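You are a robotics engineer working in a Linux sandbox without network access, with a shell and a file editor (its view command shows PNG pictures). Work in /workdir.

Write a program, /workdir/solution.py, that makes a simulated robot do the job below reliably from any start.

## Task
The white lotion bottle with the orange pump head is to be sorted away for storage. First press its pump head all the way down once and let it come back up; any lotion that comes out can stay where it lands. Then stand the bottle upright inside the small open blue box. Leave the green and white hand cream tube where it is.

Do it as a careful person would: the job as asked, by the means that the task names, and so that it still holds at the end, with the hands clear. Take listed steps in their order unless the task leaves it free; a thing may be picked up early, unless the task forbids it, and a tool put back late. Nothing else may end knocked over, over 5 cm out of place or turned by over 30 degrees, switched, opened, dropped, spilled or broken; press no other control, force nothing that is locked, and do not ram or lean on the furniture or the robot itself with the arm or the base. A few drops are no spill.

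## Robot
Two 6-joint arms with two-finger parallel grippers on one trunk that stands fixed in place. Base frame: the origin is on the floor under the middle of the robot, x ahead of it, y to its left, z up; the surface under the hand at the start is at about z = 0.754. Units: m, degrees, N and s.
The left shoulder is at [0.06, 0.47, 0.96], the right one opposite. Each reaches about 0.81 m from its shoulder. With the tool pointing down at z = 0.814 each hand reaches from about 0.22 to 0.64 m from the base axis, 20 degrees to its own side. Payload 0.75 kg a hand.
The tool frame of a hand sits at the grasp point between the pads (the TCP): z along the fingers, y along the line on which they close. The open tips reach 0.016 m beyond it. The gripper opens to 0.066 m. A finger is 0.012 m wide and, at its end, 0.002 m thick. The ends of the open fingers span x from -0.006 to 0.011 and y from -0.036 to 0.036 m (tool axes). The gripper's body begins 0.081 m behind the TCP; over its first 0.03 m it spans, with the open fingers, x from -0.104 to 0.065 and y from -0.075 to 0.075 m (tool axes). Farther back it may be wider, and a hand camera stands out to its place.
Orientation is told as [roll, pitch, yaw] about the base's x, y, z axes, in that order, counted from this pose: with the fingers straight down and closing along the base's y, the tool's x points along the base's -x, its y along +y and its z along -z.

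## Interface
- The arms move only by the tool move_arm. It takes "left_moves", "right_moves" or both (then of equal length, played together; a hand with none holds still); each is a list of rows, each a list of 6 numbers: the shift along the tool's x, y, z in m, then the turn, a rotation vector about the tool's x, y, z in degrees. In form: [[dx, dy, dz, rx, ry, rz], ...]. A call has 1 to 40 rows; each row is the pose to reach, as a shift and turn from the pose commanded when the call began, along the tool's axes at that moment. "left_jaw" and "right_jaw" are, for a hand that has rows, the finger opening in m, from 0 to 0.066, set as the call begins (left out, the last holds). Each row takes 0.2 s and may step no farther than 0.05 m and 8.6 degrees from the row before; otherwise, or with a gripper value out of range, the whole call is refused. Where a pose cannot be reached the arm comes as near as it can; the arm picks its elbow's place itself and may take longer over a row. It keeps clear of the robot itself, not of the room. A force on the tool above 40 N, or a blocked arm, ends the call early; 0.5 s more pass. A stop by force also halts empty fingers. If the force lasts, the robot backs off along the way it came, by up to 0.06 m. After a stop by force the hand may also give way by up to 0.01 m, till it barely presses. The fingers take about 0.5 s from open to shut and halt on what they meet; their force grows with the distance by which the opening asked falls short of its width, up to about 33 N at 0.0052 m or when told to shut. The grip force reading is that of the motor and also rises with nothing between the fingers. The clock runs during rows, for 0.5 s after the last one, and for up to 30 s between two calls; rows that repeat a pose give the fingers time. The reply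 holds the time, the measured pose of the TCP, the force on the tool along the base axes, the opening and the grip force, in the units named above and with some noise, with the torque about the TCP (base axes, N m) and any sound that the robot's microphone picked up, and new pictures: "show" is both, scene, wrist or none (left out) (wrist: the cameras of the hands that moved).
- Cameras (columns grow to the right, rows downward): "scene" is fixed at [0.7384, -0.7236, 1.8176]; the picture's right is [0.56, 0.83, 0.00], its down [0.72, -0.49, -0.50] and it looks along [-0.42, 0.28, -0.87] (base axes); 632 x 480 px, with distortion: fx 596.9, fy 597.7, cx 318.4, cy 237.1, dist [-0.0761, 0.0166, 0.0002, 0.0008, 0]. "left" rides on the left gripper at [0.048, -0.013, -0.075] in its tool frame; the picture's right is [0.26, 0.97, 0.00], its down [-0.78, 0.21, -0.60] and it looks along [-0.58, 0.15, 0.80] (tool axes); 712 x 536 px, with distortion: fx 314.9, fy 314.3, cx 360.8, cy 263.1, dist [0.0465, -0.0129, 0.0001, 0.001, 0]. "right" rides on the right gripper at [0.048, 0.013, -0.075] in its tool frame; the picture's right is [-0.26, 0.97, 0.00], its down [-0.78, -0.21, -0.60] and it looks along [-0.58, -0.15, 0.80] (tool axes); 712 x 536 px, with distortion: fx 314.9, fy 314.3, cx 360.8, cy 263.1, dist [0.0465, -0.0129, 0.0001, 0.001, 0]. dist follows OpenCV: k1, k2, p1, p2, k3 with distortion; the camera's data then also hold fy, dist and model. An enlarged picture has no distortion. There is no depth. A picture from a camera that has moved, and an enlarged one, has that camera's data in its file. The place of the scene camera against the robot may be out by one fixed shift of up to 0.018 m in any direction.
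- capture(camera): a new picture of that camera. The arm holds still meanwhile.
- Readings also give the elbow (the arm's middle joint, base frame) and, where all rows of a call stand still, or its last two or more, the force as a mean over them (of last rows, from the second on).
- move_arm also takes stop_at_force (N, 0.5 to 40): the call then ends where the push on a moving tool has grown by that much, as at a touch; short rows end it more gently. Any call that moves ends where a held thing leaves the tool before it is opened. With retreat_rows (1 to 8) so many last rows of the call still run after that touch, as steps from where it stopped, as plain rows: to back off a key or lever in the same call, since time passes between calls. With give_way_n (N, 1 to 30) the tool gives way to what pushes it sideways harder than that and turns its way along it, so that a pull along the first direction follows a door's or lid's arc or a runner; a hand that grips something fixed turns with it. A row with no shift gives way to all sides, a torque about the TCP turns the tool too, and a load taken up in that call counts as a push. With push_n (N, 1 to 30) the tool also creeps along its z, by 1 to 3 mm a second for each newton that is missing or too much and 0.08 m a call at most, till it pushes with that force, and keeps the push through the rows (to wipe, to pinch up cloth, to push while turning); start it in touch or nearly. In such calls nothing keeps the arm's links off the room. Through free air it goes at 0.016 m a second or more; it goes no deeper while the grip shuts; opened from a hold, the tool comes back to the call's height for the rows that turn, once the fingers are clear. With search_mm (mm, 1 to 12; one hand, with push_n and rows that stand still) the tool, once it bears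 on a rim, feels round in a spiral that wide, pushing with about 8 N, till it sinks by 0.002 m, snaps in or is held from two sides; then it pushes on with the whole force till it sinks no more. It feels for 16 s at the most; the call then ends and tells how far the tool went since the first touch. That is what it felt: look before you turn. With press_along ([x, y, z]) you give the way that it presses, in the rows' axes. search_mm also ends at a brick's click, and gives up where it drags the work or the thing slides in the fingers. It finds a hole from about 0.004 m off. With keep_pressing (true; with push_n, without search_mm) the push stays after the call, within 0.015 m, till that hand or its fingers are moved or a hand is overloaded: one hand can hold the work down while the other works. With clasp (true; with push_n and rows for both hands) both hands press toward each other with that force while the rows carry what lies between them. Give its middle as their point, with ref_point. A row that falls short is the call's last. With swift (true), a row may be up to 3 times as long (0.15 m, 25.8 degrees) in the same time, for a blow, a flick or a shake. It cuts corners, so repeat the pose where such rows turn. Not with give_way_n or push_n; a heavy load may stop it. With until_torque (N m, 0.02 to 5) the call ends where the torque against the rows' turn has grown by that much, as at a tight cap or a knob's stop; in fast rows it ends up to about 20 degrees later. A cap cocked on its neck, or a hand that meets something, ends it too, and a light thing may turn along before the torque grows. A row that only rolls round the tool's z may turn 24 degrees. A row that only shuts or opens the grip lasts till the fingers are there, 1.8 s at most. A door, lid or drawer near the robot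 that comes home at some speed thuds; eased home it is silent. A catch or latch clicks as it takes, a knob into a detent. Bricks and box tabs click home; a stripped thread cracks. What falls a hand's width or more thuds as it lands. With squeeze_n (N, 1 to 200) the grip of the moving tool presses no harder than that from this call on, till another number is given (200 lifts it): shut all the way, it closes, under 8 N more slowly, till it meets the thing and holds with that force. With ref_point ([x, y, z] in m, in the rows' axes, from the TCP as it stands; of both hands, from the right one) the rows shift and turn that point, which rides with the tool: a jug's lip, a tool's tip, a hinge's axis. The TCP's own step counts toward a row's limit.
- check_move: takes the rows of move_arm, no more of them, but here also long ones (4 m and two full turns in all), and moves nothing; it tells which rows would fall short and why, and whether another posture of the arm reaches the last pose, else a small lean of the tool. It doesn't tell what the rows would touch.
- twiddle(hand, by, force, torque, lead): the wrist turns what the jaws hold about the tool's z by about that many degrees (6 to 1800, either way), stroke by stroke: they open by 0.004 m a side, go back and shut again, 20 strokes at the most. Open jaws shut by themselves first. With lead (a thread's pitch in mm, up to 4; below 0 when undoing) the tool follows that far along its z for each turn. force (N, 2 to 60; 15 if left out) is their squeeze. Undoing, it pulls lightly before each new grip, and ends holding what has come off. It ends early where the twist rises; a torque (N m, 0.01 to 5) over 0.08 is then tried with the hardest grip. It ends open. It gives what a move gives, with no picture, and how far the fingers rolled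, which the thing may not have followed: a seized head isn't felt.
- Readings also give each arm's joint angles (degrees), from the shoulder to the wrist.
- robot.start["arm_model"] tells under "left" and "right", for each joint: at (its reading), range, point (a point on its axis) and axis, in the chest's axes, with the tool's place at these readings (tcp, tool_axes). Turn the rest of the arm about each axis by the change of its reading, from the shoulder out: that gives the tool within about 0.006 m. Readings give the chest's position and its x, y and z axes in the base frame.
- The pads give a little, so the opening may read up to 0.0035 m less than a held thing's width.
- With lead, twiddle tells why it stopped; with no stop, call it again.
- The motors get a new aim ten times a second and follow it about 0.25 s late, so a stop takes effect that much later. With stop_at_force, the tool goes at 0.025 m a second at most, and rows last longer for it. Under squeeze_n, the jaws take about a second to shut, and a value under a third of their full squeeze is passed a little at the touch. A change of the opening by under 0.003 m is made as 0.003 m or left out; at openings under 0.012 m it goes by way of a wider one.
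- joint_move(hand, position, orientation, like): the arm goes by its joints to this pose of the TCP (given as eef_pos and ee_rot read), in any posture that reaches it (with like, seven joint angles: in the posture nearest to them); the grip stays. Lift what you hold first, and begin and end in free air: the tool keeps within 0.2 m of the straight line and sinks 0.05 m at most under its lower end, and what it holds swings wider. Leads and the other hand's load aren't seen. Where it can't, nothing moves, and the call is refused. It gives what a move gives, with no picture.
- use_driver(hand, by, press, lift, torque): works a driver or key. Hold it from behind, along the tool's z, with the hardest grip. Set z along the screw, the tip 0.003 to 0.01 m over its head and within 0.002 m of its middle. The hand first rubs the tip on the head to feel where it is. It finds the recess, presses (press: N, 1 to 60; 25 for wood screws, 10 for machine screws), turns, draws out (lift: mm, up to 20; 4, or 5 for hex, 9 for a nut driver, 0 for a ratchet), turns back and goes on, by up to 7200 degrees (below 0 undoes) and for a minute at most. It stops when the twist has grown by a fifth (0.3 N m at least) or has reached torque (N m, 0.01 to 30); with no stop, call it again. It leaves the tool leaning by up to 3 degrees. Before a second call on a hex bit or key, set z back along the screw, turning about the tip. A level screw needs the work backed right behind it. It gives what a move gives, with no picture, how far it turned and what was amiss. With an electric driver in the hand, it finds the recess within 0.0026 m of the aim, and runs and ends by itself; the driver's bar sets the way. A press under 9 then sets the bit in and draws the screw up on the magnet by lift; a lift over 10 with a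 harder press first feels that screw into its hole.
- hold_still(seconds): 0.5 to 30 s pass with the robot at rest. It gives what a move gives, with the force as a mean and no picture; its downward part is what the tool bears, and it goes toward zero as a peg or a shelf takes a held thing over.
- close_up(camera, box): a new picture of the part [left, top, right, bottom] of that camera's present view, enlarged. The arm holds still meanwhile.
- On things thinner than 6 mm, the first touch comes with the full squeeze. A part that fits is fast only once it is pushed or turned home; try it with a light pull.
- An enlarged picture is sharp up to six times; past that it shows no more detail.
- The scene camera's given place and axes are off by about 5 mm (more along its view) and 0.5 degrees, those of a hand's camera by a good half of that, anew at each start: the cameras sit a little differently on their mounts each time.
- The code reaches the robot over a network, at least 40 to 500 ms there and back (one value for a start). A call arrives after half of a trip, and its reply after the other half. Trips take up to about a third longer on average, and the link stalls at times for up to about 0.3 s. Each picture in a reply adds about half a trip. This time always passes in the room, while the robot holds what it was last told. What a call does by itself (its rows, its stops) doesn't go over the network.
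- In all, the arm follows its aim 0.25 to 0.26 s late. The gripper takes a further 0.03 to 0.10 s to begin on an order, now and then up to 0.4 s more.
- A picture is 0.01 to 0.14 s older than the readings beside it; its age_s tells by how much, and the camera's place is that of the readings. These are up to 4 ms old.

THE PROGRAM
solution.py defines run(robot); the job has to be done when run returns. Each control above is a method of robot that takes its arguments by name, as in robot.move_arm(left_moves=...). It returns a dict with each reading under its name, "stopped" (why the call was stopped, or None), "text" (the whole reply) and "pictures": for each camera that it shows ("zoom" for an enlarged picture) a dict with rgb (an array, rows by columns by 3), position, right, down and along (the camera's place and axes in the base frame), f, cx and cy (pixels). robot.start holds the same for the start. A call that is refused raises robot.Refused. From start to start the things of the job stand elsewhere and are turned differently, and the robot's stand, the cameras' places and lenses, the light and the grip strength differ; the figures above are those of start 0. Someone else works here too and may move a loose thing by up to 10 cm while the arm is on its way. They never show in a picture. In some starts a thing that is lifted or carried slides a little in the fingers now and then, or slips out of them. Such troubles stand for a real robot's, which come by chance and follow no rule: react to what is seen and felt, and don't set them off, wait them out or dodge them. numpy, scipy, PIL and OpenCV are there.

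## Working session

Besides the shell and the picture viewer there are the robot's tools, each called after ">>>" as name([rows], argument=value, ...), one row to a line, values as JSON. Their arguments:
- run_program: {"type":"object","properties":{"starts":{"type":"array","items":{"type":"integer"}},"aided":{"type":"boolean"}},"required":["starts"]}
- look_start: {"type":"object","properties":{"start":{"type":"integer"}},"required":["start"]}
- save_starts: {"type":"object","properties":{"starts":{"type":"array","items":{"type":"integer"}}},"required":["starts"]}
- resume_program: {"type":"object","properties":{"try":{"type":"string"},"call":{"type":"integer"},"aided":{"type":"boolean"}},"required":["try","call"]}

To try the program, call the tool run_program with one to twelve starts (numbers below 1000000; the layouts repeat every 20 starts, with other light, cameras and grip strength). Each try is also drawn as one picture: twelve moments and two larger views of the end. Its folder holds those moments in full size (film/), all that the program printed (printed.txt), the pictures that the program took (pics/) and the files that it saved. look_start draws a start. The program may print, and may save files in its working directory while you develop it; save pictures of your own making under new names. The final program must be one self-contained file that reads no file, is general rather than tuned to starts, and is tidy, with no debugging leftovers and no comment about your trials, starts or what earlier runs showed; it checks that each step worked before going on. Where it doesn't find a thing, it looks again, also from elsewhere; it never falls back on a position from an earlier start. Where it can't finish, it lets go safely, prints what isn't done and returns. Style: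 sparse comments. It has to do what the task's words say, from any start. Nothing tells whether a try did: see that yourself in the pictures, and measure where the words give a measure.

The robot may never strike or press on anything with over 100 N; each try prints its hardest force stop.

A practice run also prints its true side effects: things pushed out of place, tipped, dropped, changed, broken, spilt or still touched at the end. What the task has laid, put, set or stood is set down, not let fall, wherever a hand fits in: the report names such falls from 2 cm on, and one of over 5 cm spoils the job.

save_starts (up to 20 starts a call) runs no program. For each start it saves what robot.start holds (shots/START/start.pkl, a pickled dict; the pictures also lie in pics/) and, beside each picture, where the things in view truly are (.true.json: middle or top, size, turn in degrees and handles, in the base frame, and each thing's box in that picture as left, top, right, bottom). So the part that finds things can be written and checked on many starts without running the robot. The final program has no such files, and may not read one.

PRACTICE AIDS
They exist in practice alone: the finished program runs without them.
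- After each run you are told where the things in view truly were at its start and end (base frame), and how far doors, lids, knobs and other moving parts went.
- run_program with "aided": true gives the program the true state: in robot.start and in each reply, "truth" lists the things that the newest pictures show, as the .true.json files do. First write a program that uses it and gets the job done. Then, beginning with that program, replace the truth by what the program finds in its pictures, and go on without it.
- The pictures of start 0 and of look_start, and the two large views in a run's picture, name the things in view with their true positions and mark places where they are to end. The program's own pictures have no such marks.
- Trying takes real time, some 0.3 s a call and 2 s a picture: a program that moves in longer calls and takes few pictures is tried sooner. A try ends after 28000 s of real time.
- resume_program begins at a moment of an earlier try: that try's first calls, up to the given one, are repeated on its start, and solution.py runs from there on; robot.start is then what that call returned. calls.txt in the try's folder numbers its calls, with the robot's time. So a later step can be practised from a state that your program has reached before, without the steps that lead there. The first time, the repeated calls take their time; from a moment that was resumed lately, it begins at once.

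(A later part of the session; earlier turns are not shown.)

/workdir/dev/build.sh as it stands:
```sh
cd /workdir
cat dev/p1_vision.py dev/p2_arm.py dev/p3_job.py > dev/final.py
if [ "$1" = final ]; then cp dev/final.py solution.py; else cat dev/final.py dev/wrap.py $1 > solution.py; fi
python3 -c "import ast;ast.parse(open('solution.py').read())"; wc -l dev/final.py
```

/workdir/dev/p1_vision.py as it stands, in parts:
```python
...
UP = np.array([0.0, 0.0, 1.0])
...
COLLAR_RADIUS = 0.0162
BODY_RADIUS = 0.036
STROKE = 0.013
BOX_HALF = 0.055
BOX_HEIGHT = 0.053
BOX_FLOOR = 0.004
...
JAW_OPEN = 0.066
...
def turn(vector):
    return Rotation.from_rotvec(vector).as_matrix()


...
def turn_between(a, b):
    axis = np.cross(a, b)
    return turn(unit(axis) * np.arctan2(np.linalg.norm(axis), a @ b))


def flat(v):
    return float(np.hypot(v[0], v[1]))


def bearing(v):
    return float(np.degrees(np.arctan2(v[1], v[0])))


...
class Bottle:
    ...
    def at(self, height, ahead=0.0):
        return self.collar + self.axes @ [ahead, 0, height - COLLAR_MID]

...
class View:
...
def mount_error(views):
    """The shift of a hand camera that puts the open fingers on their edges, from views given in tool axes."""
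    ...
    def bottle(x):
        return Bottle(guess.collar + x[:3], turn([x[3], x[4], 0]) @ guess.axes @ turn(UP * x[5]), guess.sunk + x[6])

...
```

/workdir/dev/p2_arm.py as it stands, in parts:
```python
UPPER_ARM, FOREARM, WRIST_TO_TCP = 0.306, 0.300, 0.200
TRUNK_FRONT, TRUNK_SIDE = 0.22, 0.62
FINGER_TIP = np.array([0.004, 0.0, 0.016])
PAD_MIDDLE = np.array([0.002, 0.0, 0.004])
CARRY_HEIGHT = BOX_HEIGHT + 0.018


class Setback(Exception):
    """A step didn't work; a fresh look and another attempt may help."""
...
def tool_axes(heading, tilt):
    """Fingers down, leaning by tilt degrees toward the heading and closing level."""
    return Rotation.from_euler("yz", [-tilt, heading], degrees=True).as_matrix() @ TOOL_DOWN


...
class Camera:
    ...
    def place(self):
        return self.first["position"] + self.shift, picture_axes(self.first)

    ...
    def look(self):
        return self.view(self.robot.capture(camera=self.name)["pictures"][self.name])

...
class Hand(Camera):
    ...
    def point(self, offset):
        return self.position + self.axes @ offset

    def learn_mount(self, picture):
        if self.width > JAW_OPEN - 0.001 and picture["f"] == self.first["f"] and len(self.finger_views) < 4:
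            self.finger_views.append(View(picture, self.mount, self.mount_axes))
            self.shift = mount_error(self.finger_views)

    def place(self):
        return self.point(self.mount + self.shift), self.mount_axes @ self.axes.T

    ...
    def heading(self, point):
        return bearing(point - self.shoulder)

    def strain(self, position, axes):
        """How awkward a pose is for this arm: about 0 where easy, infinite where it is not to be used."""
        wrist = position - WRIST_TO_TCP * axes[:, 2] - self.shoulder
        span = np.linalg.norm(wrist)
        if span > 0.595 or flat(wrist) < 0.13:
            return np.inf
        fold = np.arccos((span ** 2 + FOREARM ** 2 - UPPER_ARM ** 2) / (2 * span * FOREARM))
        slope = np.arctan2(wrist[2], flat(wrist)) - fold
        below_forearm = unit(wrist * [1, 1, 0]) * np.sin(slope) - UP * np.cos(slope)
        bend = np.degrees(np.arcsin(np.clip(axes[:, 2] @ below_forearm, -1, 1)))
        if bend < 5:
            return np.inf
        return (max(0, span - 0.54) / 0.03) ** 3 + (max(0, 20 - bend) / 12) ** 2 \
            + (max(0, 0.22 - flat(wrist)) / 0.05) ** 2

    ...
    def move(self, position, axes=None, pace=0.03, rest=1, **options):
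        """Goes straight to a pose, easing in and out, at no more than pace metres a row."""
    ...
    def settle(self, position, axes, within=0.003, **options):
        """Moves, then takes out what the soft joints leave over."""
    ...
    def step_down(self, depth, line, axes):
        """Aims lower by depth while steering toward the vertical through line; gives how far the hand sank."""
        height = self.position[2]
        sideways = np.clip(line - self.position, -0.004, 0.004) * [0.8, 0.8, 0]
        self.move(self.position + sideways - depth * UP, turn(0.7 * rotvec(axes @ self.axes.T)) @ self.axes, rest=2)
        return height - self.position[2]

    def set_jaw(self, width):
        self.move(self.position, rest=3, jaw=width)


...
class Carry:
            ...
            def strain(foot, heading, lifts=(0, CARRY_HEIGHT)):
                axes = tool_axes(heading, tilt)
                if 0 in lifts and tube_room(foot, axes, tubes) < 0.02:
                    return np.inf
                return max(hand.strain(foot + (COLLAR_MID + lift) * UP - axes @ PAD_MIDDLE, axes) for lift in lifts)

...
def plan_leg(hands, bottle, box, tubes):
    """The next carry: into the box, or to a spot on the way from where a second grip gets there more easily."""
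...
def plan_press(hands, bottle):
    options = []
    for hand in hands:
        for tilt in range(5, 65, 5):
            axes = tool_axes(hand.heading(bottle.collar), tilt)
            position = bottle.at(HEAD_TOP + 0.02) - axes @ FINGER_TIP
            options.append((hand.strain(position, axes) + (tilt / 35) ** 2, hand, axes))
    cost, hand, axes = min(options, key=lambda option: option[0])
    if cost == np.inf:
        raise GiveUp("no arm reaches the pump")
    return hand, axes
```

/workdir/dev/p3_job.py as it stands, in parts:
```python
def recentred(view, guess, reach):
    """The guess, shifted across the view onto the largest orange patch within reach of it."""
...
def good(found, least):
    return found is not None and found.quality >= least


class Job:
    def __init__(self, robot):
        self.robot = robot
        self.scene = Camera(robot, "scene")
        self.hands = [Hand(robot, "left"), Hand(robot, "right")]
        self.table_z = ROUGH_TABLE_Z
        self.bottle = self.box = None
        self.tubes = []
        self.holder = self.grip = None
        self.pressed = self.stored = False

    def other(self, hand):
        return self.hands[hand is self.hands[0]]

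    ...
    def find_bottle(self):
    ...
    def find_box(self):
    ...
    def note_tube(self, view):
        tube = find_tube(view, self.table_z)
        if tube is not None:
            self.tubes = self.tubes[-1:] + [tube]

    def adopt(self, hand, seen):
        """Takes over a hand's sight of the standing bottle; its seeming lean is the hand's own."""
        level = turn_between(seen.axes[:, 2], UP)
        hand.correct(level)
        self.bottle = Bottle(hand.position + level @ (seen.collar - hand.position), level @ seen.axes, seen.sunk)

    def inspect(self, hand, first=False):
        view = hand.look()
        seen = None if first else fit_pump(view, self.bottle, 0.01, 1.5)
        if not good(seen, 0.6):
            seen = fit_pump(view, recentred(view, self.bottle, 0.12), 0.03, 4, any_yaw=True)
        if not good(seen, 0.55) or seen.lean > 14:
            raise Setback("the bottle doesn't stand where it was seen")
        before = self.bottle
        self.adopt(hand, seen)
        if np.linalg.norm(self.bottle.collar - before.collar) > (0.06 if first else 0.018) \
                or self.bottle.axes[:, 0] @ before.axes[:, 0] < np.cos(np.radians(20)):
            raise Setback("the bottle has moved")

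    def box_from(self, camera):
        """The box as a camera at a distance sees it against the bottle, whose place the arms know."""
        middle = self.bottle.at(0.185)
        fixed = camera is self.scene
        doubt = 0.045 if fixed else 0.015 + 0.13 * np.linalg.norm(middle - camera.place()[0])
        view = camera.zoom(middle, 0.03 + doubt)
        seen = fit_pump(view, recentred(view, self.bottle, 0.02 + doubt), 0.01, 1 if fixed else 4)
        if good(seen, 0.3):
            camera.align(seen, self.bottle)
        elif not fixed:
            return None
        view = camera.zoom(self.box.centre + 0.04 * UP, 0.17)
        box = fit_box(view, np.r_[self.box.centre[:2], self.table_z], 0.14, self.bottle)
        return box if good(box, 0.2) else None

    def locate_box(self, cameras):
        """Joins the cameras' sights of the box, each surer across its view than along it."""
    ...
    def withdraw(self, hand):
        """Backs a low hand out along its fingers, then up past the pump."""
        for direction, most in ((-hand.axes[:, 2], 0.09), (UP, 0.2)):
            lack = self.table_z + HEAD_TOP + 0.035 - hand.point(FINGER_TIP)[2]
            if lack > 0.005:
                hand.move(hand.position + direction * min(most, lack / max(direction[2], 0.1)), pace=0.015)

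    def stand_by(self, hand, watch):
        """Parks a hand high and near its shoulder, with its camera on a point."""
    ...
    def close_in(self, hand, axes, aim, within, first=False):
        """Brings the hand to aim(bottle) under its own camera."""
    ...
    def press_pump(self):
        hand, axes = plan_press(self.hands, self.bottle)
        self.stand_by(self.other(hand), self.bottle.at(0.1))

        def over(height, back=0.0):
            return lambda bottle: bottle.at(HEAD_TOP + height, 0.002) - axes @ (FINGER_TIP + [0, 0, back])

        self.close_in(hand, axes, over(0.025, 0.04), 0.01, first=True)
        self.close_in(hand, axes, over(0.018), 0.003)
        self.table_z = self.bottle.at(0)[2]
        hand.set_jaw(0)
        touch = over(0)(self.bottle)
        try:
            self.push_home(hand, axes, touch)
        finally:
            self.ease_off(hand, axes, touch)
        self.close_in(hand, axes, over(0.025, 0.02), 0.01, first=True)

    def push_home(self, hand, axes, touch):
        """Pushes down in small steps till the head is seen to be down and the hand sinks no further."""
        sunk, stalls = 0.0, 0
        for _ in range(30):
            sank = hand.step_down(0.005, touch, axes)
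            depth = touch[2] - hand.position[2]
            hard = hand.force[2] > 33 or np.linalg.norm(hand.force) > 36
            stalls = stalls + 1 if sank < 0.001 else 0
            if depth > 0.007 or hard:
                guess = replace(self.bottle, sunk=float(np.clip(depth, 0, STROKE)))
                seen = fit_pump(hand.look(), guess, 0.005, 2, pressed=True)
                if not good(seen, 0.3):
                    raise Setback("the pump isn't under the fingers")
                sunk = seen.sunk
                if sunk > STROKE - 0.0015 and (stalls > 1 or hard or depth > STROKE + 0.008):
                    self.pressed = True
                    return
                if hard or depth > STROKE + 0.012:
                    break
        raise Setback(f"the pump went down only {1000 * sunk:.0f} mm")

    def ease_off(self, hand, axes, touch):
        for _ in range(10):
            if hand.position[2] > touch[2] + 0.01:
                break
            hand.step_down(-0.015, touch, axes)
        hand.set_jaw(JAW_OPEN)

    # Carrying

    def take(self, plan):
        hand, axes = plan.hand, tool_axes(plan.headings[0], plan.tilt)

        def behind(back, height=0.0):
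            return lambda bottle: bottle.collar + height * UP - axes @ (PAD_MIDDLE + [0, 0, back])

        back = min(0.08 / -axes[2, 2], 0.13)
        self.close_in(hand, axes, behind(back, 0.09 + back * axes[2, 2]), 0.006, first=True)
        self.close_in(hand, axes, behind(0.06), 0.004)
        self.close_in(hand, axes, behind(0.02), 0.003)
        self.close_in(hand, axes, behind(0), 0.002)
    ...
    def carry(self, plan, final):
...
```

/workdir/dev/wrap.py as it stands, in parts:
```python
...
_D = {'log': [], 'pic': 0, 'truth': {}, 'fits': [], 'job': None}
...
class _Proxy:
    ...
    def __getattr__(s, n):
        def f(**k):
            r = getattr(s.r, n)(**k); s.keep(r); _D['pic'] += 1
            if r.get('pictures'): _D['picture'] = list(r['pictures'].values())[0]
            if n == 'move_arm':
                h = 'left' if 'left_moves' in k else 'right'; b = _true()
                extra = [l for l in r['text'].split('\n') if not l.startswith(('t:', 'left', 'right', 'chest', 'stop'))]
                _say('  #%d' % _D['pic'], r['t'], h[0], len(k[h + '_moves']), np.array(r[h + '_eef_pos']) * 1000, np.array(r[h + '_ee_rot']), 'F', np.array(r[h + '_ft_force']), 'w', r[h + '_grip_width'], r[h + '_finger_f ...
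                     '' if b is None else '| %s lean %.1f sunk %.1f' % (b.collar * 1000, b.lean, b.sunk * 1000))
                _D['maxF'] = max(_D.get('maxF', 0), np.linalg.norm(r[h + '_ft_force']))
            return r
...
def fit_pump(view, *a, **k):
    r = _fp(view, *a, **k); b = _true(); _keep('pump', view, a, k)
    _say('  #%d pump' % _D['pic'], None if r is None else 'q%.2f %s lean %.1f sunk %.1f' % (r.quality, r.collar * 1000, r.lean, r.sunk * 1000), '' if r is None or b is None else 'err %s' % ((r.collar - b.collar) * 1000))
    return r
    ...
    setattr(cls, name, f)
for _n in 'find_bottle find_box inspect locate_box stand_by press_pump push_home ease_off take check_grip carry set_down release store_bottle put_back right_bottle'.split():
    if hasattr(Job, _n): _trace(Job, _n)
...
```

```bash
cd /workdir; python3 - <<'E'
p='/workdir/dev/p2_arm.py'; s=open(p).read()
s=s.replace("FINGER_TIP = np.array([0.004, 0.0, 0.016])","FINGER_TIP = np.array([0.006, 0.0, 0.015])")
s=s.replace("PAD_MIDDLE = np.array([0.002, 0.0, 0.004])","PAD_MIDDLE = np.array([-0.0015, 0.0, 0.005])")
s=s.replace("CARRY_HEIGHT = BOX_HEIGHT + 0.018\n","CARRY_HEIGHT = BOX_HEIGHT + 0.016\nLOW_HEIGHT = 0.022\nBOX_BERTH = np.sqrt(2) * BOX_HALF + BODY_RADIUS + 0.012\n")
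s=s.replace("len(self.finger_views) < 4:","len(self.finger_views) < 8:").replace("self.shift = mount_error(self.finger_views)","self.shift = np.clip(mount_error(self.finger_views), -0.014, 0.014)")
s=s.replace("options.append((hand.strain(position, axes) + (tilt / 35) ** 2, hand, axes))","options.append((hand.strain(position, axes) + ((tilt - 30) / 35) ** 2, hand, axes))").replace("for tilt in range(5, 65, 5):","for tilt in range(0, 70, 5):")
open(p,'w').write(s)

p='/workdir/dev/p3_job.py'; s=open(p).read()
a=s.index("    def inspect("); b=s.index("    def box_from(")
s=s[:a]+'''    def inspect(self, hand, first=False):
        view = hand.look()
        seen = None if first else fit_pump(view, self.bottle, 0.01, 1.5)
        if not good(seen, 0.6):
            seen = better(seen, fit_pump(view, recentred(view, self.bottle, 0.12), 0.03, 4, any_yaw=True))
        if not good(seen, 0.4) or seen.lean > 14:
            raise Setback("the bottle doesn't stand where it was seen")
        before = self.bottle
        self.adopt(hand, seen)
        if np.linalg.norm(self.bottle.collar - before.collar) > (0.05 if first else 0.018) \\
                or self.bottle.axes[:, 0] @ before.axes[:, 0] < np.cos(np.radians(20)):
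            raise Setback("the bottle has moved")

'''+s[b:]
s=s.replace('''class Job:''','''def better(*fits):
    return max(fits, key=lambda found: -1 if found is None else found.quality)


class Job:''')
s=s.replace("self.holder = self.grip = None\n","self.holder = self.grip = self.origin = None\n")
a=s.index("    def push_home(")
s=s[:a]+'''    def push_home(self, hand, axes, touch):
        """Pushes down in small steps till the head is down and the hand sinks no further."""
        depth, mark, blocked = -1.0, np.inf, 0.0
        for _ in range(45):
            step = 0.003 if np.linalg.norm(hand.force) > 26 else 0.005
            try:
                hand.step_down(step, touch, axes)
            except Setback:
                if depth < STROKE - 0.003:
                    raise
                return
            depth = touch[2] - hand.position[2]
            mark, blocked = (mark, blocked + step) if hand.position[2] > mark - 0.0006 else (hand.position[2], 0.0)
            if depth < -0.006:
                continue
            guess = replace(self.bottle, sunk=float(np.clip(depth, 0, STROKE)))
            seen = fit_pump(hand.look(), guess, 0.005, 2, pressed=True)
            if not good(seen, 0.25) or flat(seen.collar - guess.collar) > 0.012 or depth > STROKE + 0.01:
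                raise Setback("the pump isn't under the fingers")
            plainly_down = seen.sunk > STROKE - 0.0007 or hand.force[2] > 34
            if max(depth, seen.sunk) > STROKE - 0.003 and blocked > (0.0055 if plainly_down else 0.014):
                return
        raise Setback("the pump doesn't go all the way down")

    def ease_off(self, hand, axes, touch):
        for _ in range(12):
            if hand.position[2] > touch[2] + 0.008:
                break
            hand.step_down(-0.015, touch, axes)
        hand.set_jaw(JAW_OPEN)

    # Carrying

    def take(self, plan):
        hand, axes = plan.hand, tool_axes(plan.headings[0], plan.tilt)

        def behind(back, height=0.0):
            return lambda bottle: bottle.collar + height * UP - axes @ (PAD_MIDDLE + [0, 0, back])

        back = min(0.08 / -axes[2, 2], 0.13)
        self.close_in(hand, axes, behind(back, 0.09 + back * axes[2, 2]), 0.006, first=True)
        self.close_in(hand, axes, behind(0.06), 0.004)
        self.close_in(hand, axes, behind(0.02), 0.003)
        self.close_in(hand, axes, behind(0), 0.002)
        self.origin = self.bottle.at(0)
        self.table_z = self.origin[2]
        self.holder = hand
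        self.hold(self.bottle)
        hand.set_jaw(0)
        if not self.check_grip():
            self.release()
            raise Setback("the collar isn't well in the grip")

    def hold(self, bottle):
        hand = self.holder
        self.bottle = bottle
        self.grip = Bottle((bottle.collar - hand.position) @ hand.axes, hand.axes.T @ bottle.axes)

    def held(self):
        return Bottle(self.holder.point(self.grip.collar), self.holder.axes @ self.grip.axes)

    def check_grip(self):
        """Looks how the bottle sits in the fingers; tells whether they have a firm hold of its collar."""
        hand = self.holder
        if hand.width < 0.004:
            raise Setback("the bottle slipped out of the fingers")
        view, guess = hand.look(), self.held()
        on_collar = abs(hand.width - 2 * COLLAR_RADIUS) < 0.004
        seen = fit_pump(view, guess, 0.006, 2)
        if not good(seen, 0.5):
            slid = [replace(guess, collar=hand.point(PAD_MIDDLE) - drop * UP) for drop in (0.012, 0.03)]
            seen = better(seen, *[fit_pump(view, bottle, 0.01, 4, any_yaw=not on_collar) for bottle in slid])
            if not good(seen, 0.25):
                seen = guess if on_collar else slid[1]
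        self.hold(seen)
        return on_collar and np.linalg.norm(self.grip.collar - PAD_MIDDLE) < 0.008

    def pose_for(self, foot, heading):
        """The tool's pose that holds the bottle upright with its foot at a place."""
        axes = turn_between(self.held().axes[:, 2], UP) @ self.holder.axes
        if heading is not None:
            axes = turn(np.radians(heading + 90 - bearing(axes[:, 1])) * UP) @ axes
        return foot - axes @ self.grip.at(0), axes

    def by_box(self, spot):
        return flat(spot - self.box.centre) < BOX_BERTH

    def bring(self, spot, height, heading=None, within=0.006, firmly=True):
        """Carries the bottle's foot to a height over a spot; away from the box, a poor hold ends the carry."""
        hand, foot = self.holder, np.r_[spot[:2], self.table_z + height]
        for _ in range(5):
            hand.move(*self.pose_for(foot, heading), pace=0.02)
            if not self.check_grip() and firmly and not self.by_box(self.bottle.at(0)):
                raise Setback("the bottle has slid in the fingers")
            if np.linalg.norm(self.bottle.at(0) - foot) < within and self.bottle.lean < 500 * within:
                return
        if np.linalg.norm(self.bottle.at(0) - foot) > within + 0.008:
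            raise Setback("the arm doesn't get the bottle there")

    def approach(self, plan):
        """Carries the bottle low over the table, to the path's end or till the box is near."""
        self.bring(self.origin, LOW_HEIGHT, within=0.009)
        clear = [k for k, foot in enumerate(plan.path) if flat(foot - self.box.centre) > BOX_BERTH + 0.035]
        for k in clear[:0:-3][::-1]:
            self.bring(plan.path[k], LOW_HEIGHT, plan.headings[k], within=0.014)

    def enter_box(self):
        hand = self.holder
        for _ in range(8):
            if not self.locate_box([self.other(hand), self.scene]):
                raise Setback("the box isn't where it was")
            spot, foot = self.box.centre, self.bottle.at(0)
            if flat(spot - foot) < 0.01:
                if self.lower(spot + BOX_FLOOR * UP):
                    return
            elif hand.strain(*self.pose_for(spot + CARRY_HEIGHT * UP, hand.heading(spot)), spare=0) == np.inf:
                raise Setback("the box is out of reach with this grip")
            if self.bottle.at(0)[2] < self.table_z + CARRY_HEIGHT - 0.008:
                self.bring(foot, CARRY_HEIGHT + 0.004, within=0.008)
            self.bring(spot, CARRY_HEIGHT, hand.heading(spot))
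        raise Setback("the bottle doesn't go into the box")

    def lower(self, spot):
        """Lowers the bottle over a spot till something bears it; tells whether that was on the spot's level."""
        hand = self.holder
        free, blocked = 2.0, 0.0
        for _ in range(30):
            position, axes = self.pose_for(spot, None)
            width = hand.width
            step = float(np.clip(hand.position[2] - position[2], 0.005, 0.016))
            if hand.step_down(step, position, axes) > 0.3 * step:
                free, blocked = float(np.clip(hand.force[2], 0, free + 2)), 0.0
            else:
                blocked += step
                if hand.force[2] > free + 4 or blocked > 0.045:
                    break
            if abs(hand.width - width) > 0.002:
                self.check_grip()
        self.check_grip()
        return self.bottle.at(0)[2] < spot[2] + 0.02

    def release(self):
        hand, self.bottle = self.holder, self.held()
        position, axes = hand.position, hand.axes
        hand.move(position + 0.004 * UP, rest=3, jaw=JAW_OPEN)
        self.holder = None
        hand.settle(position - 0.02 * axes[:, 2], axes, 0.005, pace=0.01)
        self.withdraw(hand)

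    def put_back(self):
        """Stands the held bottle on the table, clear of the box, and lets go."""
        try:
            self.check_grip()
            spot = self.bottle.at(0)
            if self.by_box(spot) and flat(spot - self.origin) > 0.02:
                self.bring(spot, CARRY_HEIGHT, within=0.01, firmly=False)
                spot = self.origin
                self.bring(spot, CARRY_HEIGHT, self.holder.heading(spot), within=0.02, firmly=False)
        except Setback:
            spot = self.held().at(0)
        try:
            if self.holder.width > 0.004:
                self.lower(np.r_[spot[:2], self.table_z])
        finally:
            self.release()

    def store_bottle(self):
        if not self.locate_box([self.scene]):
            self.find_box()
        if flat(self.bottle.at(0) - self.box.centre) > BOX_HALF:
            self.note_tube(self.scene.look())
            plan, final = plan_leg(self.hands, self.bottle, self.box, self.tubes)
            self.stand_by(self.other(plan.hand), plan.path[-1] + 0.12 * UP)
            self.take(plan)
            self.approach(plan)
            if final:
                self.enter_box()
            elif not self.lower(np.r_[plan.path[-1][:2], self.table_z]):
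                raise Setback("the bottle came down on something")
            self.release()
            self.inspect(plan.hand, first=True)
            self.locate_box([self.other(plan.hand), self.scene])
        self.stored = flat(self.bottle.at(0) - self.box.centre) < BOX_HALF

    def work(self):
        for attempt in range(12):
            try:
                if self.holder:
                    self.put_back()
                for hand in self.hands:
                    self.withdraw(hand)
                self.find_bottle()
                if self.box is None:
                    self.find_box()
                if not self.pressed:
                    self.press_pump()
                self.store_bottle()
                if self.stored:
                    return
            except Setback as setback:
                print("Trying again:", setback)


def run(robot):
    job = Job(robot)
    try:
        job.work()
    except (GiveUp, Setback, robot.Refused) as trouble:
        print("Stopping:", trouble)
    print("pressed", job.pressed, "stored", job.stored)
'''
s=s.replace('''            self.push_home(hand, axes, touch)
        finally:''','''            self.push_home(hand, axes, touch)
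            self.pressed = True
        finally:''')
open(p,'w').write(s)
p='/workdir/dev/p2_arm.py'; s=open(p).read()
s=s.replace("def strain(self, position, axes):","def strain(self, position, axes, spare=0.008):").replace("if span > 0.595 or","if span > UPPER_ARM + FOREARM - 0.003 - spare or")
open(p,'w').write(s)
p='/workdir/dev/wrap.py'; s=open(p).read()
s=s.replace("carry set_down release","approach bring enter_box lower release")
s=s.replace("""if not l.startswith(('t:', 'left', 'right', 'chest', 'stop'))]""","""if not l.startswith(('t:', 'left', 'right', 'chest', 'stop'))]
                if b is not None and 'd box' in _D['truth'] and _D['job'] and _D['job'].holder: extra.append('foot-box %s' % ((b.at(0) - _D['truth']['d box']['top']) * 1000))""")
open(p,'w').write(s)
E
sh dev/build.sh
```

```text
1039 dev/final.py
```

>>> run_program(starts=[0,1,5,16], aided=true)

```text
start 0: the program ran to its end; ended at 95 s after 101 calls; force stops 0; side effects: none; picture: runs/010_start0/film.png
truly, at the start (base frame, m): body lotion pump bottle pump middle [0.505, -0.424, 0.953], slid to -0.0 (shut 0.0, open 0.013); body lotion pump bottle middle [0.495, -0.426, 0.843], turned -169.0 degrees; card box top [0.347, -0.655, 0.758], turned 174.0 degrees; hand cream tube middle [0.453, -0.199, 0.824], turned -92.0 degrees
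truly, at the end (base frame, m): body lotion pump bottle pump middle [0.354, -0.661, 0.957], slid to -0.0 (shut 0.0, open 0.013); body lotion pump bottle middle [0.346, -0.656, 0.847], turned 153.0 degrees; gift box middle [0.347, -0.655, 0.781], turned 174.0 degrees; binder clip middle [0.629, -0.733, 1.152], turned -12.0 degrees; binder clip jaw middle [0.628, -0.74, 1.161], turned to -0.0 degrees (shut 0.0, open 40.0)
truly, parts that move: body lotion pump bottle pump slides from 0 (shut) to 13 (open) mm: -0 at the start, -0 to 13 on the way, -0 at the end; binder clip jaw turns from 0 (shut) to 40 (open) degrees: -0 at the start, -0 to -0 on the way, -0 at the end
pressed True stored True
maxF 31 cpu 7

start 1: the program ran to its end; ended at 97 s after 112 calls; force stops 0; side effects: none; picture: runs/010_start1/film.png
truly, at the start (base frame, m): body lotion pump bottle pump middle [0.365, 0.04, 0.944], slid to -0.0 (shut 0.0, open 0.013); body lotion pump bottle middle [0.359, 0.048, 0.834], turned 128.0 degrees; card box top [0.549, 0.0, 0.75], turned -25.0 degrees; hand cream tube middle [0.305, 0.154, 0.816], turned -51.0 degrees
truly, at the end (base frame, m): body lotion pump bottle pump middle [0.556, -0.009, 0.948], slid to -0.0 (shut 0.0, open 0.013); body lotion pump bottle middle [0.552, 0.0, 0.838], turned 111.0 degrees; card box top [0.549, 0.0, 0.75], turned -25.0 degrees; gift box middle [0.549, 0.0, 0.772], turned -25.0 degrees; hand cream tube middle [0.305, 0.154, 0.816], turned -51.0 degrees; binder clip middle [0.821, -0.11, 1.144], turned 29.0 degrees; binder clip jaw middle [0.825, -0.116, 1.152], turned to -0.0 degrees (shut 0.0, open 40.0)
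truly, parts that move: body lotion pump bottle pump slides from 0 (shut) to 13 (open) mm: -0 at the start, -0 to 13 on the way, -0 at the end; binder clip jaw turns from 0 (shut) to 40 (open) degrees: -0 at the start, -0 to -0 on the way, -0 at the end
pressed True stored True
maxF 36 cpu 7

start 5: the program ran to its end; ended at 175 s after 189 calls; force stops 0; side effects: none; picture: runs/010_start5/film.png
truly, at the start (base frame, m): body lotion pump bottle pump middle [0.435, 0.071, 0.949], slid to -0.0 (shut 0.0, open 0.013); body lotion pump bottle middle [0.434, 0.081, 0.839], turned 97.0 degrees; card box top [0.576, -0.207, 0.755], turned -141.0 degrees; hand cream tube middle [0.283, 0.06, 0.821], turned -47.0 degrees
truly, at the end (base frame, m): body lotion pump bottle pump middle [0.57, -0.217, 0.953], slid to -0.0 (shut 0.0, open 0.013); body lotion pump bottle middle [0.578, -0.212, 0.843], turned 33.0 degrees; card box top [0.576, -0.207, 0.755], turned -141.0 degrees; gift box middle [0.576, -0.207, 0.777], turned -141.0 degrees; hand cream tube middle [0.283, 0.06, 0.821], turned -47.0 degrees; binder clip middle [0.87, -0.113, 1.149], turned 33.0 degrees; binder clip jaw middle [0.874, -0.12, 1.157], turned to -0.0 degrees (shut 0.0, open 40.0); glue stick middle [0.912, -0.187, 1.189], turned -137.0 degrees
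truly, parts that move: body lotion pump bottle pump slides from 0 (shut) to 13 (open) mm: -0 at the start, -0 to 13 on the way, -0 at the end; binder clip jaw turns from 0 (shut) to 40 (open) degrees: -0 at the start, -0 to -0 on the way, -0 at the end
Trying again: the bottle has slid in the fingers
Trying again: the right hand was stopped: stopped in row 3 (right hand): the held thing left the tool; the commanded pose is now the measured one
pressed True stored True
maxF 35 cpu 13

start 16: the program ran to its end; ended at 143 s after 112 calls; force stops 0; side effects: none; picture: runs/010_start16/film.png
truly, at the start (base frame, m): body lotion pump bottle pump middle [0.466, -0.014, 0.944], slid to -0.0 (shut 0.0, open 0.013); body lotion pump bottle middle [0.475, -0.013, 0.834], turned 10.0 degrees; card box top [0.621, -0.194, 0.75], turned 102.0 degrees; hand cream tube middle [0.314, 0.111, 0.816], turned -45.0 degrees
truly, at the end (base frame, m): body lotion pump bottle pump middle [0.617, -0.202, 0.948], slid to -0.0 (shut 0.0, open 0.013); body lotion pump bottle middle [0.626, -0.197, 0.838], turned 28.0 degrees; gift box middle [0.62, -0.194, 0.772], turned 103.0 degrees; hand cream tube middle [0.314, 0.111, 0.816], turned -45.0 degrees; binder clip middle [0.864, -0.087, 1.144], turned 35.0 degrees; binder clip jaw middle [0.868, -0.093, 1.152], turned to -0.0 degrees (shut 0.0, open 40.0); glue stick middle [0.907, -0.16, 1.184], turned -135.0 degrees
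truly, parts that move: body lotion pump bottle pump slides from 0 (shut) to 13 (open) mm: -0 at the start, -0 to 13 on the way, -0 at the end; binder clip jaw turns from 0 (shut) to 40 (open) degrees: -0 at the start, -0 to -0 on the way, -0 at the end
pressed True stored True
maxF 30 cpu 8
```

```bash
cd /workdir; sed -n '/^approach/,$p' runs/010_start5/trace.txt | grep -v "^check_grip\|^inspect\|  grip " | cut -c1-175 | awk 'NR<=175' | grep -v "pump q0.[89]"
```

```text
approach right tilt 45 heads [85.8 27.1] cost 3.1
bring  
  #74 72.2 r 3 [428.3  75.5 924.1] [ -2.7 -42.5  88.1] F [-17.9 -19.6  -6.8] w 0.0324 26.0  ['foot-box [-146.9  284.2    4.8]'] | [430.7  80.9 924.7] lean 1.4 sunk -0.0
  #75 pump q0.74 [427.7  80.7 920.1] lean 1.1 sunk -0.0 err [-3.  -0.2 -4.6]
  = check_grip collar err [-3.  -0.2 -4.6] foot err [-3.1  0.8 -4.6] 
  #76 73.4 r 2 [431.6  73.1 925.4] [ -2.4 -42.6  87.5] F [-7.9 -7.7 -7.8] w 0.0324 25.4  ['foot-box [-144.7  282.2    5.8]'] | [434.3  78.9 925.7] lean 1.7 sunk -0.0
  #77 pump q0.75 [431.3  78.4 921.5] lean 1.1 sunk -0.0 err [-3.  -0.5 -4.3]
  = check_grip collar err [-3.  -0.5 -4.3] foot err [-1.7  0.6 -4.3] 
  #78 74.7 r 2 [431.8  74.2 927.9] [ -2.6 -42.7  87.8] F [ -7.4  -5.6 -12.1] w 0.0324 26.2  ['foot-box [-144.7  283.3    8.8]'] | [434.3  79.3 928.7] lean 1.5 sunk -0.0
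  #79 pump q0.76 [431.4  79.3 923.9] lean 1.0 sunk -0.0 err [-2.9 -0.  -4.8]
  = check_grip collar err [-2.9 -0.  -4.8] foot err [-1.4  0.7 -4.8] 
  #80 75.9 r 2 [432.8  75.1 931.3] [ -3.1 -43.4  87.9] F [23.2 25.5 -5.5] w 0.0324 26.2  ['foot-box [-141.9  286.1   12.3]'] | [435.7  80.7 932.2] lean 0.8 sunk -0.0
  #81 pump q0.74 [432.4  80.5 927.3] lean 0.1 sunk -0.0 err [-3.3 -0.1 -4.9]
  = check_grip collar err [-3.3 -0.1 -4.9] foot err [-1.5  1.1 -4.9] 
bring   
  #82 78.9 r 11 [481.3 -28.8 950.1] [ -2.3 -45.4  67. ] F [17.3 16.  -3.6] w 0.0213 26.2  ['foot-box [-97.4 209.1  -1.3]'] | [488.6 -13.2 917.6] lean 6.4 sunk -0.0
  #83 pump q0.23 [476.7 -32.7 929.2] lean 1.4 sunk -0.0 err [-11.9 -19.5  11.6]
  #83 pump q0.30 [477.9 -30.2 926.6] lean 4.8 sunk -0.0 err [-10.7 -17.    9. ]
  #83 pump q0.74 [484.1 -12.8 915.2] lean 6.5 sunk 0.0 err [-4.5  0.4 -2.4]
  = check_grip collar err [-4.5  0.4 -2.4] foot err [-2.7  1.8 -2.4] 
!! bring Setback('the bottle has slid in the fingers')
!! approach Setback('the bottle has slid in the fingers')
!! store_bottle Setback('the bottle has slid in the fingers')
put_back
  #84 pump q0.74 [484.1 -12.9 915.3] lean 6.6 sunk 0.0 err [-4.5  0.3 -2.4]
  = check_grip collar err [-4.5  0.3 -2.4] foot err [-3.6  1.9 -2.3] 
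lower 
  #85 81.4 r 4 [477.7 -28.4 949.5] [ -7.  -42.6  69.4] F [-1.7 -0.5 -5.4] w 0.021 26.5  ['foot-box [-93.9 201.5  -2.6]'] | [485.9 -14.  917.2] lean 3.2 sunk 0.9
  #86 82.6 r 3 [474.8 -25.7 948.6] [ -8.7 -42.   70.6] F [-0.2  0.6 -1.7] w 0.021 25.8  ['foot-box [-93.9 201.5  -3.3]'] | [483.7 -11.7 916.5] lean 2.2 sunk 1.6
  #87 83.8 r 3 [473.2 -22.8 950.1] [ -9.8 -41.6  71.4] F [-4.9 -4.6 -3.4] w 0.021 26.4  ['foot-box [-94.  200.7  -3.7]'] | [482.   -9.3 916.3] lean 1.1 sunk 0.1
  #88 85.0 r 3 [472.2 -22.2 950.3] [-10.2 -41.5  71.8] F [-10.7 -12.   -0.3] w 0.021 25.7  ['foot-box [-93.9 201.7  -3.7]'] | [481.4  -8.3 916.2] lean 1.1 sunk 0.0
  #89 86.2 r 3 [473.6 -18.4 949.6] [-10.4 -41.5  72. ] F [-14.2 -15.1  -1.2] w 0.0208 26.1  ['foot-box [-94.  201.   -4.2]'] | [482.   -6.  915.8] lean 0.0 sunk 0.2
  #90 87.4 r 3 [473.9 -16.4 948.8] [ -9.9 -41.4  71.7] F [-10.7 -14.2   1.5] w 0.0208 26.2  ['foot-box [-94.1 201.1  -3.5]'] | [482.6  -4.3 916.5] lean 0.6 sunk 1.5
  #91 88.6 r 3 [471.8 -13.9 947.3] [ -9.5 -41.6  71.4] F [-5.5 -9.5  6.1] w 0.0208 26.1  ['foot-box [-94.3 202.3  -3.4]'] | [480.9  -1.6 916.5] lean 1.1 sunk 2.6
  #92 pump q0.56 [476.9  -2.3 915.2] lean 0.9 sunk 0.0 err [-4.  -0.7 -1.3]
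  = check_grip collar err [-4.  -0.7 -1.3] foot err [-2.3  1.7 -1.3] 
release
  #93 90.2 r 4 [466.2 -11.3 942.3] [ -8.  -40.5  70.4] F [-13.9 -14.1  -3.1] w 0.066 0.1  ['foot-box [-94.  202.   -4.3]'] | [482.   -5.  915.7] lean 0.0 sunk -0.0
  #94 91.8 r 5 [464.9 -22.3 942.6] [ -8.4 -40.2  70.9] F [16.1 16.8 -3.3] w 0.066 0.1   | [482.   -5.  915.7] lean 0.0 sunk -0.0
  #95 93.0 r 3 [464.1 -27.  957.5] [ -9.3 -41.4  71.4] F [15.  14.3 -2.5] w 0.066 0.1   | [482.   -5.  915.7] lean 0.0 sunk -0.0
  #96 95.2 r 8 [ 444.   -62.4 1003.5] [ -9.5 -41.9  71.4] F [13.8 14.2 -1.1] w 0.066 0.1   | [482.   -5.  915.7] lean 0.0 sunk -0.0
find_bottle
store_bottle
locate_box 
  #100 box q0.75 [ 574.8 -214.5  746. ] from [ 71.2  55.8 141. ] err [-1.2 -7.5] relerr [ 0.2 -5.7]
  = locate_box collar err [-1.4 -1.8  1.6] foot err [-1.4 -1.8  1.6] FUSED [ 0.2 -5.7]
stand_by left 
  #102 97.7 l 2 [ 238.4  233.8 1112.2] [  3.4 -39.8 -54.6] F [ 1.9 -0.2  7.5] w 0.0655 0.1   | [482.   -5.  915.7] lean 0.0 sunk -0.0
take right tilt 35 heads [67.8 26.4] cost 0.5
  #103 99.1 r 4 [ 454.6  -66.1 1027.1] [ -3.9 -34.   70.6] F [-16.5 -12.5  -7.5] w 0.066 0.0   | [482.   -5.  915.7] lean 0.0 sunk -0.0
  #104 100.3 r 3 [ 456.8  -64.9 1013.4] [ -3.1 -32.9  69.8] F [-11.6 -10.5  -1.9] w 0.066 0.2   | [482.   -5.  915.7] lean 0.0 sunk -0.0
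  = inspect collar err [-7.  -3.7 -1.4] foot err [-7.  -3.7 -1.4] 
  #106 102.7 r 7 [464.1 -43.9 973.1] [ -4.9 -35.5  70.8] F [3.8 2.3 7.2] w 0.066 0.0   | [482.   -5.  915.7] lean 0.0 sunk -0.0
  #107 103.7 r 2 [462.8 -44.2 968.4] [ -4.8 -35.2  71. ] F [-2.2 -2.1  3.1] w 0.066 0.0   | [482.   -5.  915.7] lean 0.0 sunk -0.0
  = inspect collar err [-5.3 -1.6 -1.7] foot err [-5.3 -1.6 -1.7] 
  #109 105.8 r 6 [465.7 -22.5 926.7] [ -3.9 -33.5  70.8] F [-14.5 -15.4  -1.4] w 0.066 0.1   | [482.   -5.  915.7] lean 0.0 sunk -0.0
  #110 106.8 r 2 [469.4 -20.1 931.5] [ -4.3 -34.   70.6] F [-15.3 -14.1  -1.3] w 0.066 0.0   | [482.   -5.  915.7] lean 0.0 sunk -0.0
  = inspect collar err [-3.6 -0.7 -2.1] foot err [-3.6 -0.7 -2.1] 
  #112 108.5 r 4 [478.6  -9.6 916.5] [ -4.1 -33.9  70.6] F [-16.1 -16.7  -1.9] w 0.066 0.0   | [482.   -5.  915.7] lean 0.0 sunk -0.0
  = inspect collar err [-2.6 -0.9 -2. ] foot err [-2.6 -0.9 -2. ] 
  #114 110.3 r 4 [479.   -8.7 917.1] [ -4.1 -33.9  70.9] F [-4.2 -3.9  2.9] w 0.0323 25.9  ['foot-box [-94.  202.   -4.3]'] | [482.   -5.  915.7] lean 0.0 sunk -0.0
  #115 pump q0.58 [479.8  -5.5 913.5] lean 0.6 sunk 0.0 err [-2.2 -0.5 -2.2]
  = check_grip collar err [-2.2 -0.5 -2.2] foot err [-1.1  0.7 -2.2] 
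approach right tilt 35 heads [67.8 26.4] cost 0.5
bring  
  #116 111.7 r 3 [475.2 -12.  920.3] [ -2.8 -31.8  70.2] F [-12.3 -12.   -9.8] w 0.0323 25.6  ['foot-box [-102.6  195.3   -1.2]'] | [478.   -8.7 918.7] lean 1.9 sunk -0.0
  #117 pump q0.66 [475.9  -8.6 916.5] lean 3.4 sunk 0.0 err [-2.1  0.  -2.3]
  = check_grip collar err [-2.1  0.  -2.3] foot err [-6.4 -1.2 -2.1] 
  #118 113.2 r 3 [479.5 -10.5 923.3] [ -4.3 -32.5  70.7] F [ -0.2  -0.6 -11.6] w 0.0323 25.7  ['foot-box [-93.  197.4   1.8]'] | [483.   -7.2 921.7] lean 0.8 sunk -0.0
  #119 pump q0.61 [480.6  -6.9 919.4] lean 1.5 sunk 0.0 err [-2.4  0.3 -2.3]
  = check_grip collar err [-2.4  0.3 -2.3] foot err [-5.4 -0.4 -2.3] 
  #120 115.2 r 3 [480.2  -8.1 945.5] [ -6.2 -34.4  71.8] F [-0.3 -0.4  0.4] w 0.0199 26.1 stopped in row 3 (right hand): the held thing left the tool; the comma ['foot-box [-8
!! bring Setback('the right hand was stopped: stopped in row 3 (right hand): the held thing left the tool; the commanded pose is now the measured one')
!! approach Setback('the right hand was stopped: stopped in row 3 (right hand): the held thing left the tool; the commanded pose is now the measured one')
!! store_bottle Setback('the right hand was stopped: stopped in row 3 (right hand): the held thing left the tool; the commanded pose is now the measured one')
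put_back
  #121 pump q0.30 [478.3 -10.7 925. ] lean 3.3 sunk -0.0 err [-7.3 -8.6  7.8]
  #121 pump q0.62 [482.9  -3.2 915.2] lean 4.1 sunk 0.0 err [-2.7 -1.1 -2. ]
  #121 pump q0.64 [483.   -3.1 915.3] lean 3.1 sunk 0.0 err [-2.7 -1.  -1.9]
  = check_grip collar err [-2.7 -1.  -1.9] foot err [-3.5 -2.7 -1.9] 
lower 
  #122 117.5 r 3 [483.2 -10.3 944.6] [ -4.1 -35.4  70.6] F [0.4 2.7 1.6] w 0.0199 26.3  ['foot-box [-84.1 204.   -3.7]'] | [488.1  -3.  916.2] lean 1.3 sunk -0.0
  #123 118.7 r 3 [485.7 -12.  944.2] [ -3.1 -36.1  70.1] F [3.1 3.3 4.7] w 0.0199 26.0  ['foot-box [-84.1 203.9  -3.7]'] | [490.3  -4.7 916.2] lean 0.8 sunk -0.0
  #124 119.9 r 3 [487.1 -12.9 943.4] [ -2.9 -36.2  70.1] F [-0.2  0.9  4.7] w 0.0199 25.7  ['foot-box [-83.9 204.   -3.5]'] | [491.4  -5.3 916.5] lean 0.8 sunk 0.5
  #125 121.1 r 3 [487.1 -13.8 942. ] [ -2.7 -36.2  69.9] F [4.6 6.8 9.4] w 0.0199 26.0  ['foot-box [-84.  203.7  -3.7]'] | [492.   -6.4 916.3] lean 1.1 sunk 2.1
  #126 pump q0.55 [488.4  -8.1 915.1] lean 0.3 sunk -0.0 err [-3.6 -1.7 -1.2]
  = check_grip collar err [-3.6 -1.7 -1.2] foot err [-4.5 -4.9 -1.2] 
release
  #127 122.8 r 4 [488.4 -18.  935.4] [ -2.5 -35.   69.7] F [-9.1 -7.7  0.2] w 0.0655 0.0  ['foot-box [-84.  204.   -4.3]'] | [492.   -3.  915.7] lean 0.0 sunk -0.0
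  #128 124.4 r 5 [482.1 -22.9 937.9] [ -1.3 -34.5  69.1] F [17.8 16.6 -1.7] w 0.0655 0.0   | [492.   -3.  915.7] lean 0.0 sunk -0.0
  #129 125.6 r 3 [482.2 -25.6 952.5] [ -2.4 -35.5  70. ] F [13.3 12.7 -2.2] w 0.0655 0.0   | [492.   -3.  915.7] lean 0.0 sunk -0.0
  #130 126.6 r 2 [483.  -25.2 958.4] [ -2.9 -36.3  70. ] F [19.7 17.7  1. ] w 0.0655 0.0   | [492.   -3.  915.7] lean 0.0 sunk -0.0
  #131 128.6 r 7 [ 472.5  -58.  1006.1] [ -3.2 -36.9  69.9] F [17.  16.   0.8] w 0.0655 0.1   | [492.   -3.  915.7] lean 0.0 sunk -0.0
find_bottle
store_bottle
locate_box 
  #135 box q0.72 [ 574.8 -211.5  748.8] from [ 71.2  55.8 141. ] err [-1.2 -4.5] relerr [ 0.3 -2.7]
  = locate_box collar err [-1.5 -1.8  1.5] foot err [-1.5 -1.8  1.5] FUSED [ 0.3 -2.7]
stand_by left 
  #137 131.0 l 2 [ 238.8  231.7 1107.4] [  3.1 -39.  -54.5] F [-3.3  7.7 -6.3] w 0.0655 0.2   | [492.   -3.  915.7] lean 0.0 sunk -0.0
take right tilt 40 heads [67.2 26.7] cost 0.5
  #138 132.0 r 2 [ 462.5  -69.7 1010.7] [ -3.4 -38.6  69.7] F [17.8 15.5  2.1] w 0.0655 0.1   | [492.   -3.  915.7] lean 0.0 sunk -0.0
  = inspect collar err [-7.8 -2.3 -2.5] foot err [-7.8 -2.3 -2.5] 
  #140 134.3 r 7 [467.7 -48.7 986.6] [ -6.3 -41.5  71.4] F [3.4 1.6 7.7] w 0.0655 0.1   | [492.   -3.  915.7] lean 0.0 sunk -0.0
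  #141 135.5 r 3 [466.3 -45.7 962.7] [ -4.9 -39.8  70.6] F [-7.1 -6.9  1.9] w 0.0655 0.0   | [492.   -3.  915.7] lean 0.0 sunk -0.0
  = inspect collar err [-5.8 -0.1 -2.2] foot err [-5.8 -0.1 -2.2] 
  #143 137.5 r 6 [479.  -19.1 929. ] [ -4.2 -38.3  70.1] F [-14.7 -14.4  -1.4] w 0.0655 0.1   | [492.   -3.  915.7] lean 0.0 sunk -0.0
  = inspect collar err [-3.7 -0.7 -2.4] foot err [-3.7 -0.7 -2.4] 
  #145 138.9 r 3 [487.   -7.6 917. ] [ -4.3 -38.4  70.1] F [-16.6 -15.1  -1.1] w 0.0655 0.0   | [492.   -3.  915.7] lean 0.0 sunk -0.0
  = inspect collar err [-3.1 -0.5 -2.6] foot err [-3.1 -0.5 -2.6] 
  #147 140.8 r 4 [487.4  -6.3 917.2] [ -4.4 -38.4  70.5] F [-1.7 -1.4  3.9] w 0.0323 25.9  ['foot-box [-83.9 205.   -4.2]'] | [491.4  -2.  915.7] lean 0.2 sunk -0.0
  = check_grip collar err [-3.   0.1 -2.6] foot err [-4.7 -0.8 -2.6] 
approach right tilt 40 heads [67.2 26.7] cost 0.5
bring  
  #149 142.2 r 3 [485.2  -8.7 917.5] [ -3.5 -37.   70. ] F [-2.5 -2.3 -5.8] w 0.0323 26.2  ['foot-box [-88.9 201.3  -3.7]'] | [488.7  -4.9 916.2] lean 0.6 sunk -0.0
  #150 pump q0.73 [486.1  -4.3 913.2] lean 2.2 sunk -0.0 err [-2.6  0.6 -3.1]
  = check_grip collar err [-2.6  0.6 -3.1] foot err [-7.1  0.1 -3. ] 
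  #151 143.6 r 3 [486.7 -11.  919.2] [ -4.9 -36.3  70.7] F [ -1.   -0.4 -15.4] w 0.0323 26.6  ['foot-box [-84.3 196.3  -2.2]'] | [490.9  -7.7 917.7] lean 1.1 sunk -0.0
  #152 pump q0.78 [487.9  -7.  915.2] lean 1.3 sunk -0.0 err [-3.   0.7 -2.6]
  = check_grip collar err [-3.   0.7 -2.6] foot err [-5.4  0.5 -2.6] 
  #153 145.0 r 3 [488.4  -6.4 940. ] [ -4.8 -37.5  70.7] F [  0.4  -0.4 -14.9] w 0.0323 26.2  ['foot-box [-82.1 204.   18.8]'] | [492.3  -3.  938.7] lean 0.5 sunk -0.0
  #154 pump q0.76 [489.4  -2.3 935.6] lean 0.5 sunk -0.0 err [-2.9  0.7 -3.2]
  = check_grip collar err [-2.9  0.7 -3.2] foot err [-6.   0.3 -3.2] 
bring   
  #155 147.1 r 6 [509.2 -57.7 946.5] [ -5.2 -38.8  61.2] F [21.3 17.2 -5.5] w 0.0323 25.9  ['foot-box [-57.4 153.9  24.8]'] | [514.  -54.7 944.7] lean 1.7 sunk -0.0
  #156 pump q0.71 [511.2 -53.4 942. ] lean 0.7 sunk -0.0 err [-2.8  1.3 -2.8]
  = check_grip collar err [-2.8  1.3 -2.8] foot err [-8.1  1.5 -2.8] 
enter_box
locate_box 
  #157 pump q0.72 [514.9 -54.7 946.4] lean 1.5 sunk 0.0 err [0.9 0.  1.6]
  #158 box q0.34 [ 570.4 -206.5  748.2] from [ 18.4  28.6 113.6] err [-5.6  0.5] relerr [ 2.5 -1. ]
  #160 box q0.57 [ 574.2 -204.7  748.2] from [ 71.1  56.3 140.8] err [-1.8  2.3] relerr [6.3 0.8]
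  = locate_box collar err [-2.8  1.3 -2.8] foot err [-8.1  1.5 -2.8] FUSED [ 4.6 -1.4]
bring  
  #161 150.3 r 5 [508.7 -60.9 984.9] [ -5.7 -38.   60.9] F [  0.8   0.  -15.7] w 0.0323 26.0  ['foot-box [-59.3 149.   62.8]'] | [513.7 -58.  982.7] lean 1.1 sunk -0.0
  #162 pump q0.77 [510.9 -56.6 980.4] lean 0.5 sunk 0.0 err [-2.8  1.4 -2.3]
  = check_grip collar err [-2.8  1.4 -2.3] foot err [-6.2 -0.  -2.3] 
  #163 151.5 r 2 [509.1 -55.9 995.1] [ -5.8 -38.6  60.9] F [ -2.3  -2.3 -13. ] w 0.0323 25.7  ['foot-box [-57.3 154.9  72.8]'] | [513.4 -53.7 992.7] lean 1.9 sunk -0.0
  #164 pump q0.74 [511.  -51.7 990.5] lean 0.4 sunk -0.0 err [-2.4  2.  -2.7]
  = check_grip collar err [-2.4  2.  -2.7] foot err [-6.7  0.8 -2.8] 
bring   
  #165 155.2 r 14 [ 568.3 -205.8  988.5] [ -4.3 -38.6  30.5] F [12.9  7.  -7.6] w 0.0319 25.8  ['foot-box [-4.7  1.  55.8]'] | [ 574.3 -206.   975.7] lean 1.1 sunk -0.0
  #166 pump q0.16 [ 558.9 -208.5  985.8] lean 3.5 sunk -0.0 err [-15.5  -2.5  10. ]
  #166 pump q0.78 [ 572.4 -203.1  975.6] lean 1.2 sunk 0.0 err [-1.9  2.9 -0.1]
  #166 pump q0.37 [ 571.9 -203.7  975.9] lean 4.7 sunk 0.0 err [-2.5  2.3  0.2]
  = check_grip collar err [-1.9  2.9 -0.1] foot err [-2.4  3.6 -0.1] 
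  #167 156.6 r 2 [ 567.3 -208.5  994.9] [ -4.8 -39.4  30.4] F [21.2 12.4 -3.4] w 0.0319 25.4  ['foot-box [-3.1 -2.1 62.3]'] | [ 573.6 -208.4  982.2] lean 0.3 sunk -0.0
  #168 pump q0.76 [ 571.3 -205.7  982.4] lean 0.4 sunk 0.0 err [-2.2  2.7  0.1]
  = check_grip collar err [-2.2  2.7  0.1] foot err [-2.3  4.2  0.1] 
locate_box 
  #169 pump q0.48 [ 574.5 -210.8  977.2] lean 0.8 sunk 0.0 err [ 0.9 -2.3 -5. ]
  #170 box q0.68 [ 576.9 -209.9  748.2] from [ 18.4  28.6 113.5] err [ 0.9 -2.9] relerr [ 3.1 -7. ]
  #171 pump q0.75 [ 571.  -207.2  978.8] lean 0.8 sunk 0.0 err [-2.5  1.2 -3.5]
  #172 box q0.60 [ 573.9 -208.1  748.2] from [ 71.1  56.4 141.1] err [-2.1 -1.1] relerr [ 0.1 -5.2]
  = locate_box collar err [-2.2  2.7  0.1] foot err [-2.3  4.2  0.1] FUSED [ 1.1 -5.5]
lower 
  #173 159.3 r 3 [ 569.5 -212.3  987.5] [ -5.5 -40.4  30.6] F [16.5  8.3 -1.4] w 0.0319 25.8  ['foot-box [ 2.7 -6.  54.8]'] | [ 575.7 -213.   974.7] lean 1.1 sunk -0.0
  #174 160.6 r 3 [ 570.9 -211.7  987.2] [ -5.5 -41.3  30.5] F [5.3 1.9 2.7] w 0.0319 25.4  ['foot-box [ 6.7 -5.  54.3]'] | [ 577.4 -212.   974.2] lean 1.8 sunk -0.0
  #175 161.8 r 3 [ 571.4 -211.   973.4] [ -5.1 -40.4  30.1] F [-3.4 -1.4  0.5] w 0.0319 25.5  ['foot-box [ 4.7 -4.  40.3]'] | [ 577.7 -211.   960.2] lean 1.1 sunk -0.0
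  #176 162.9 r 3 [ 570.6 -211.4  958.3] [ -5.2 -39.8  30.1] F [-2.8 -3.4 -0.6] w 0.0319 25.6  ['foot-box [ 2.9 -5.9 25.3]'] | [ 577.3 -211.3  945.2] lean 0.8 sunk -0.0
  #177 164.2 r 3 [ 570.1 -210.1  941.9] [ -5.2 -39.6  30.1] F [3.8 1.9 3.4] w 0.0319 25.1  ['foot-box [ 1.1 -4.9  8.8]'] | [ 576.4 -210.3  928.7] lean 0.6 sunk -0.0
```

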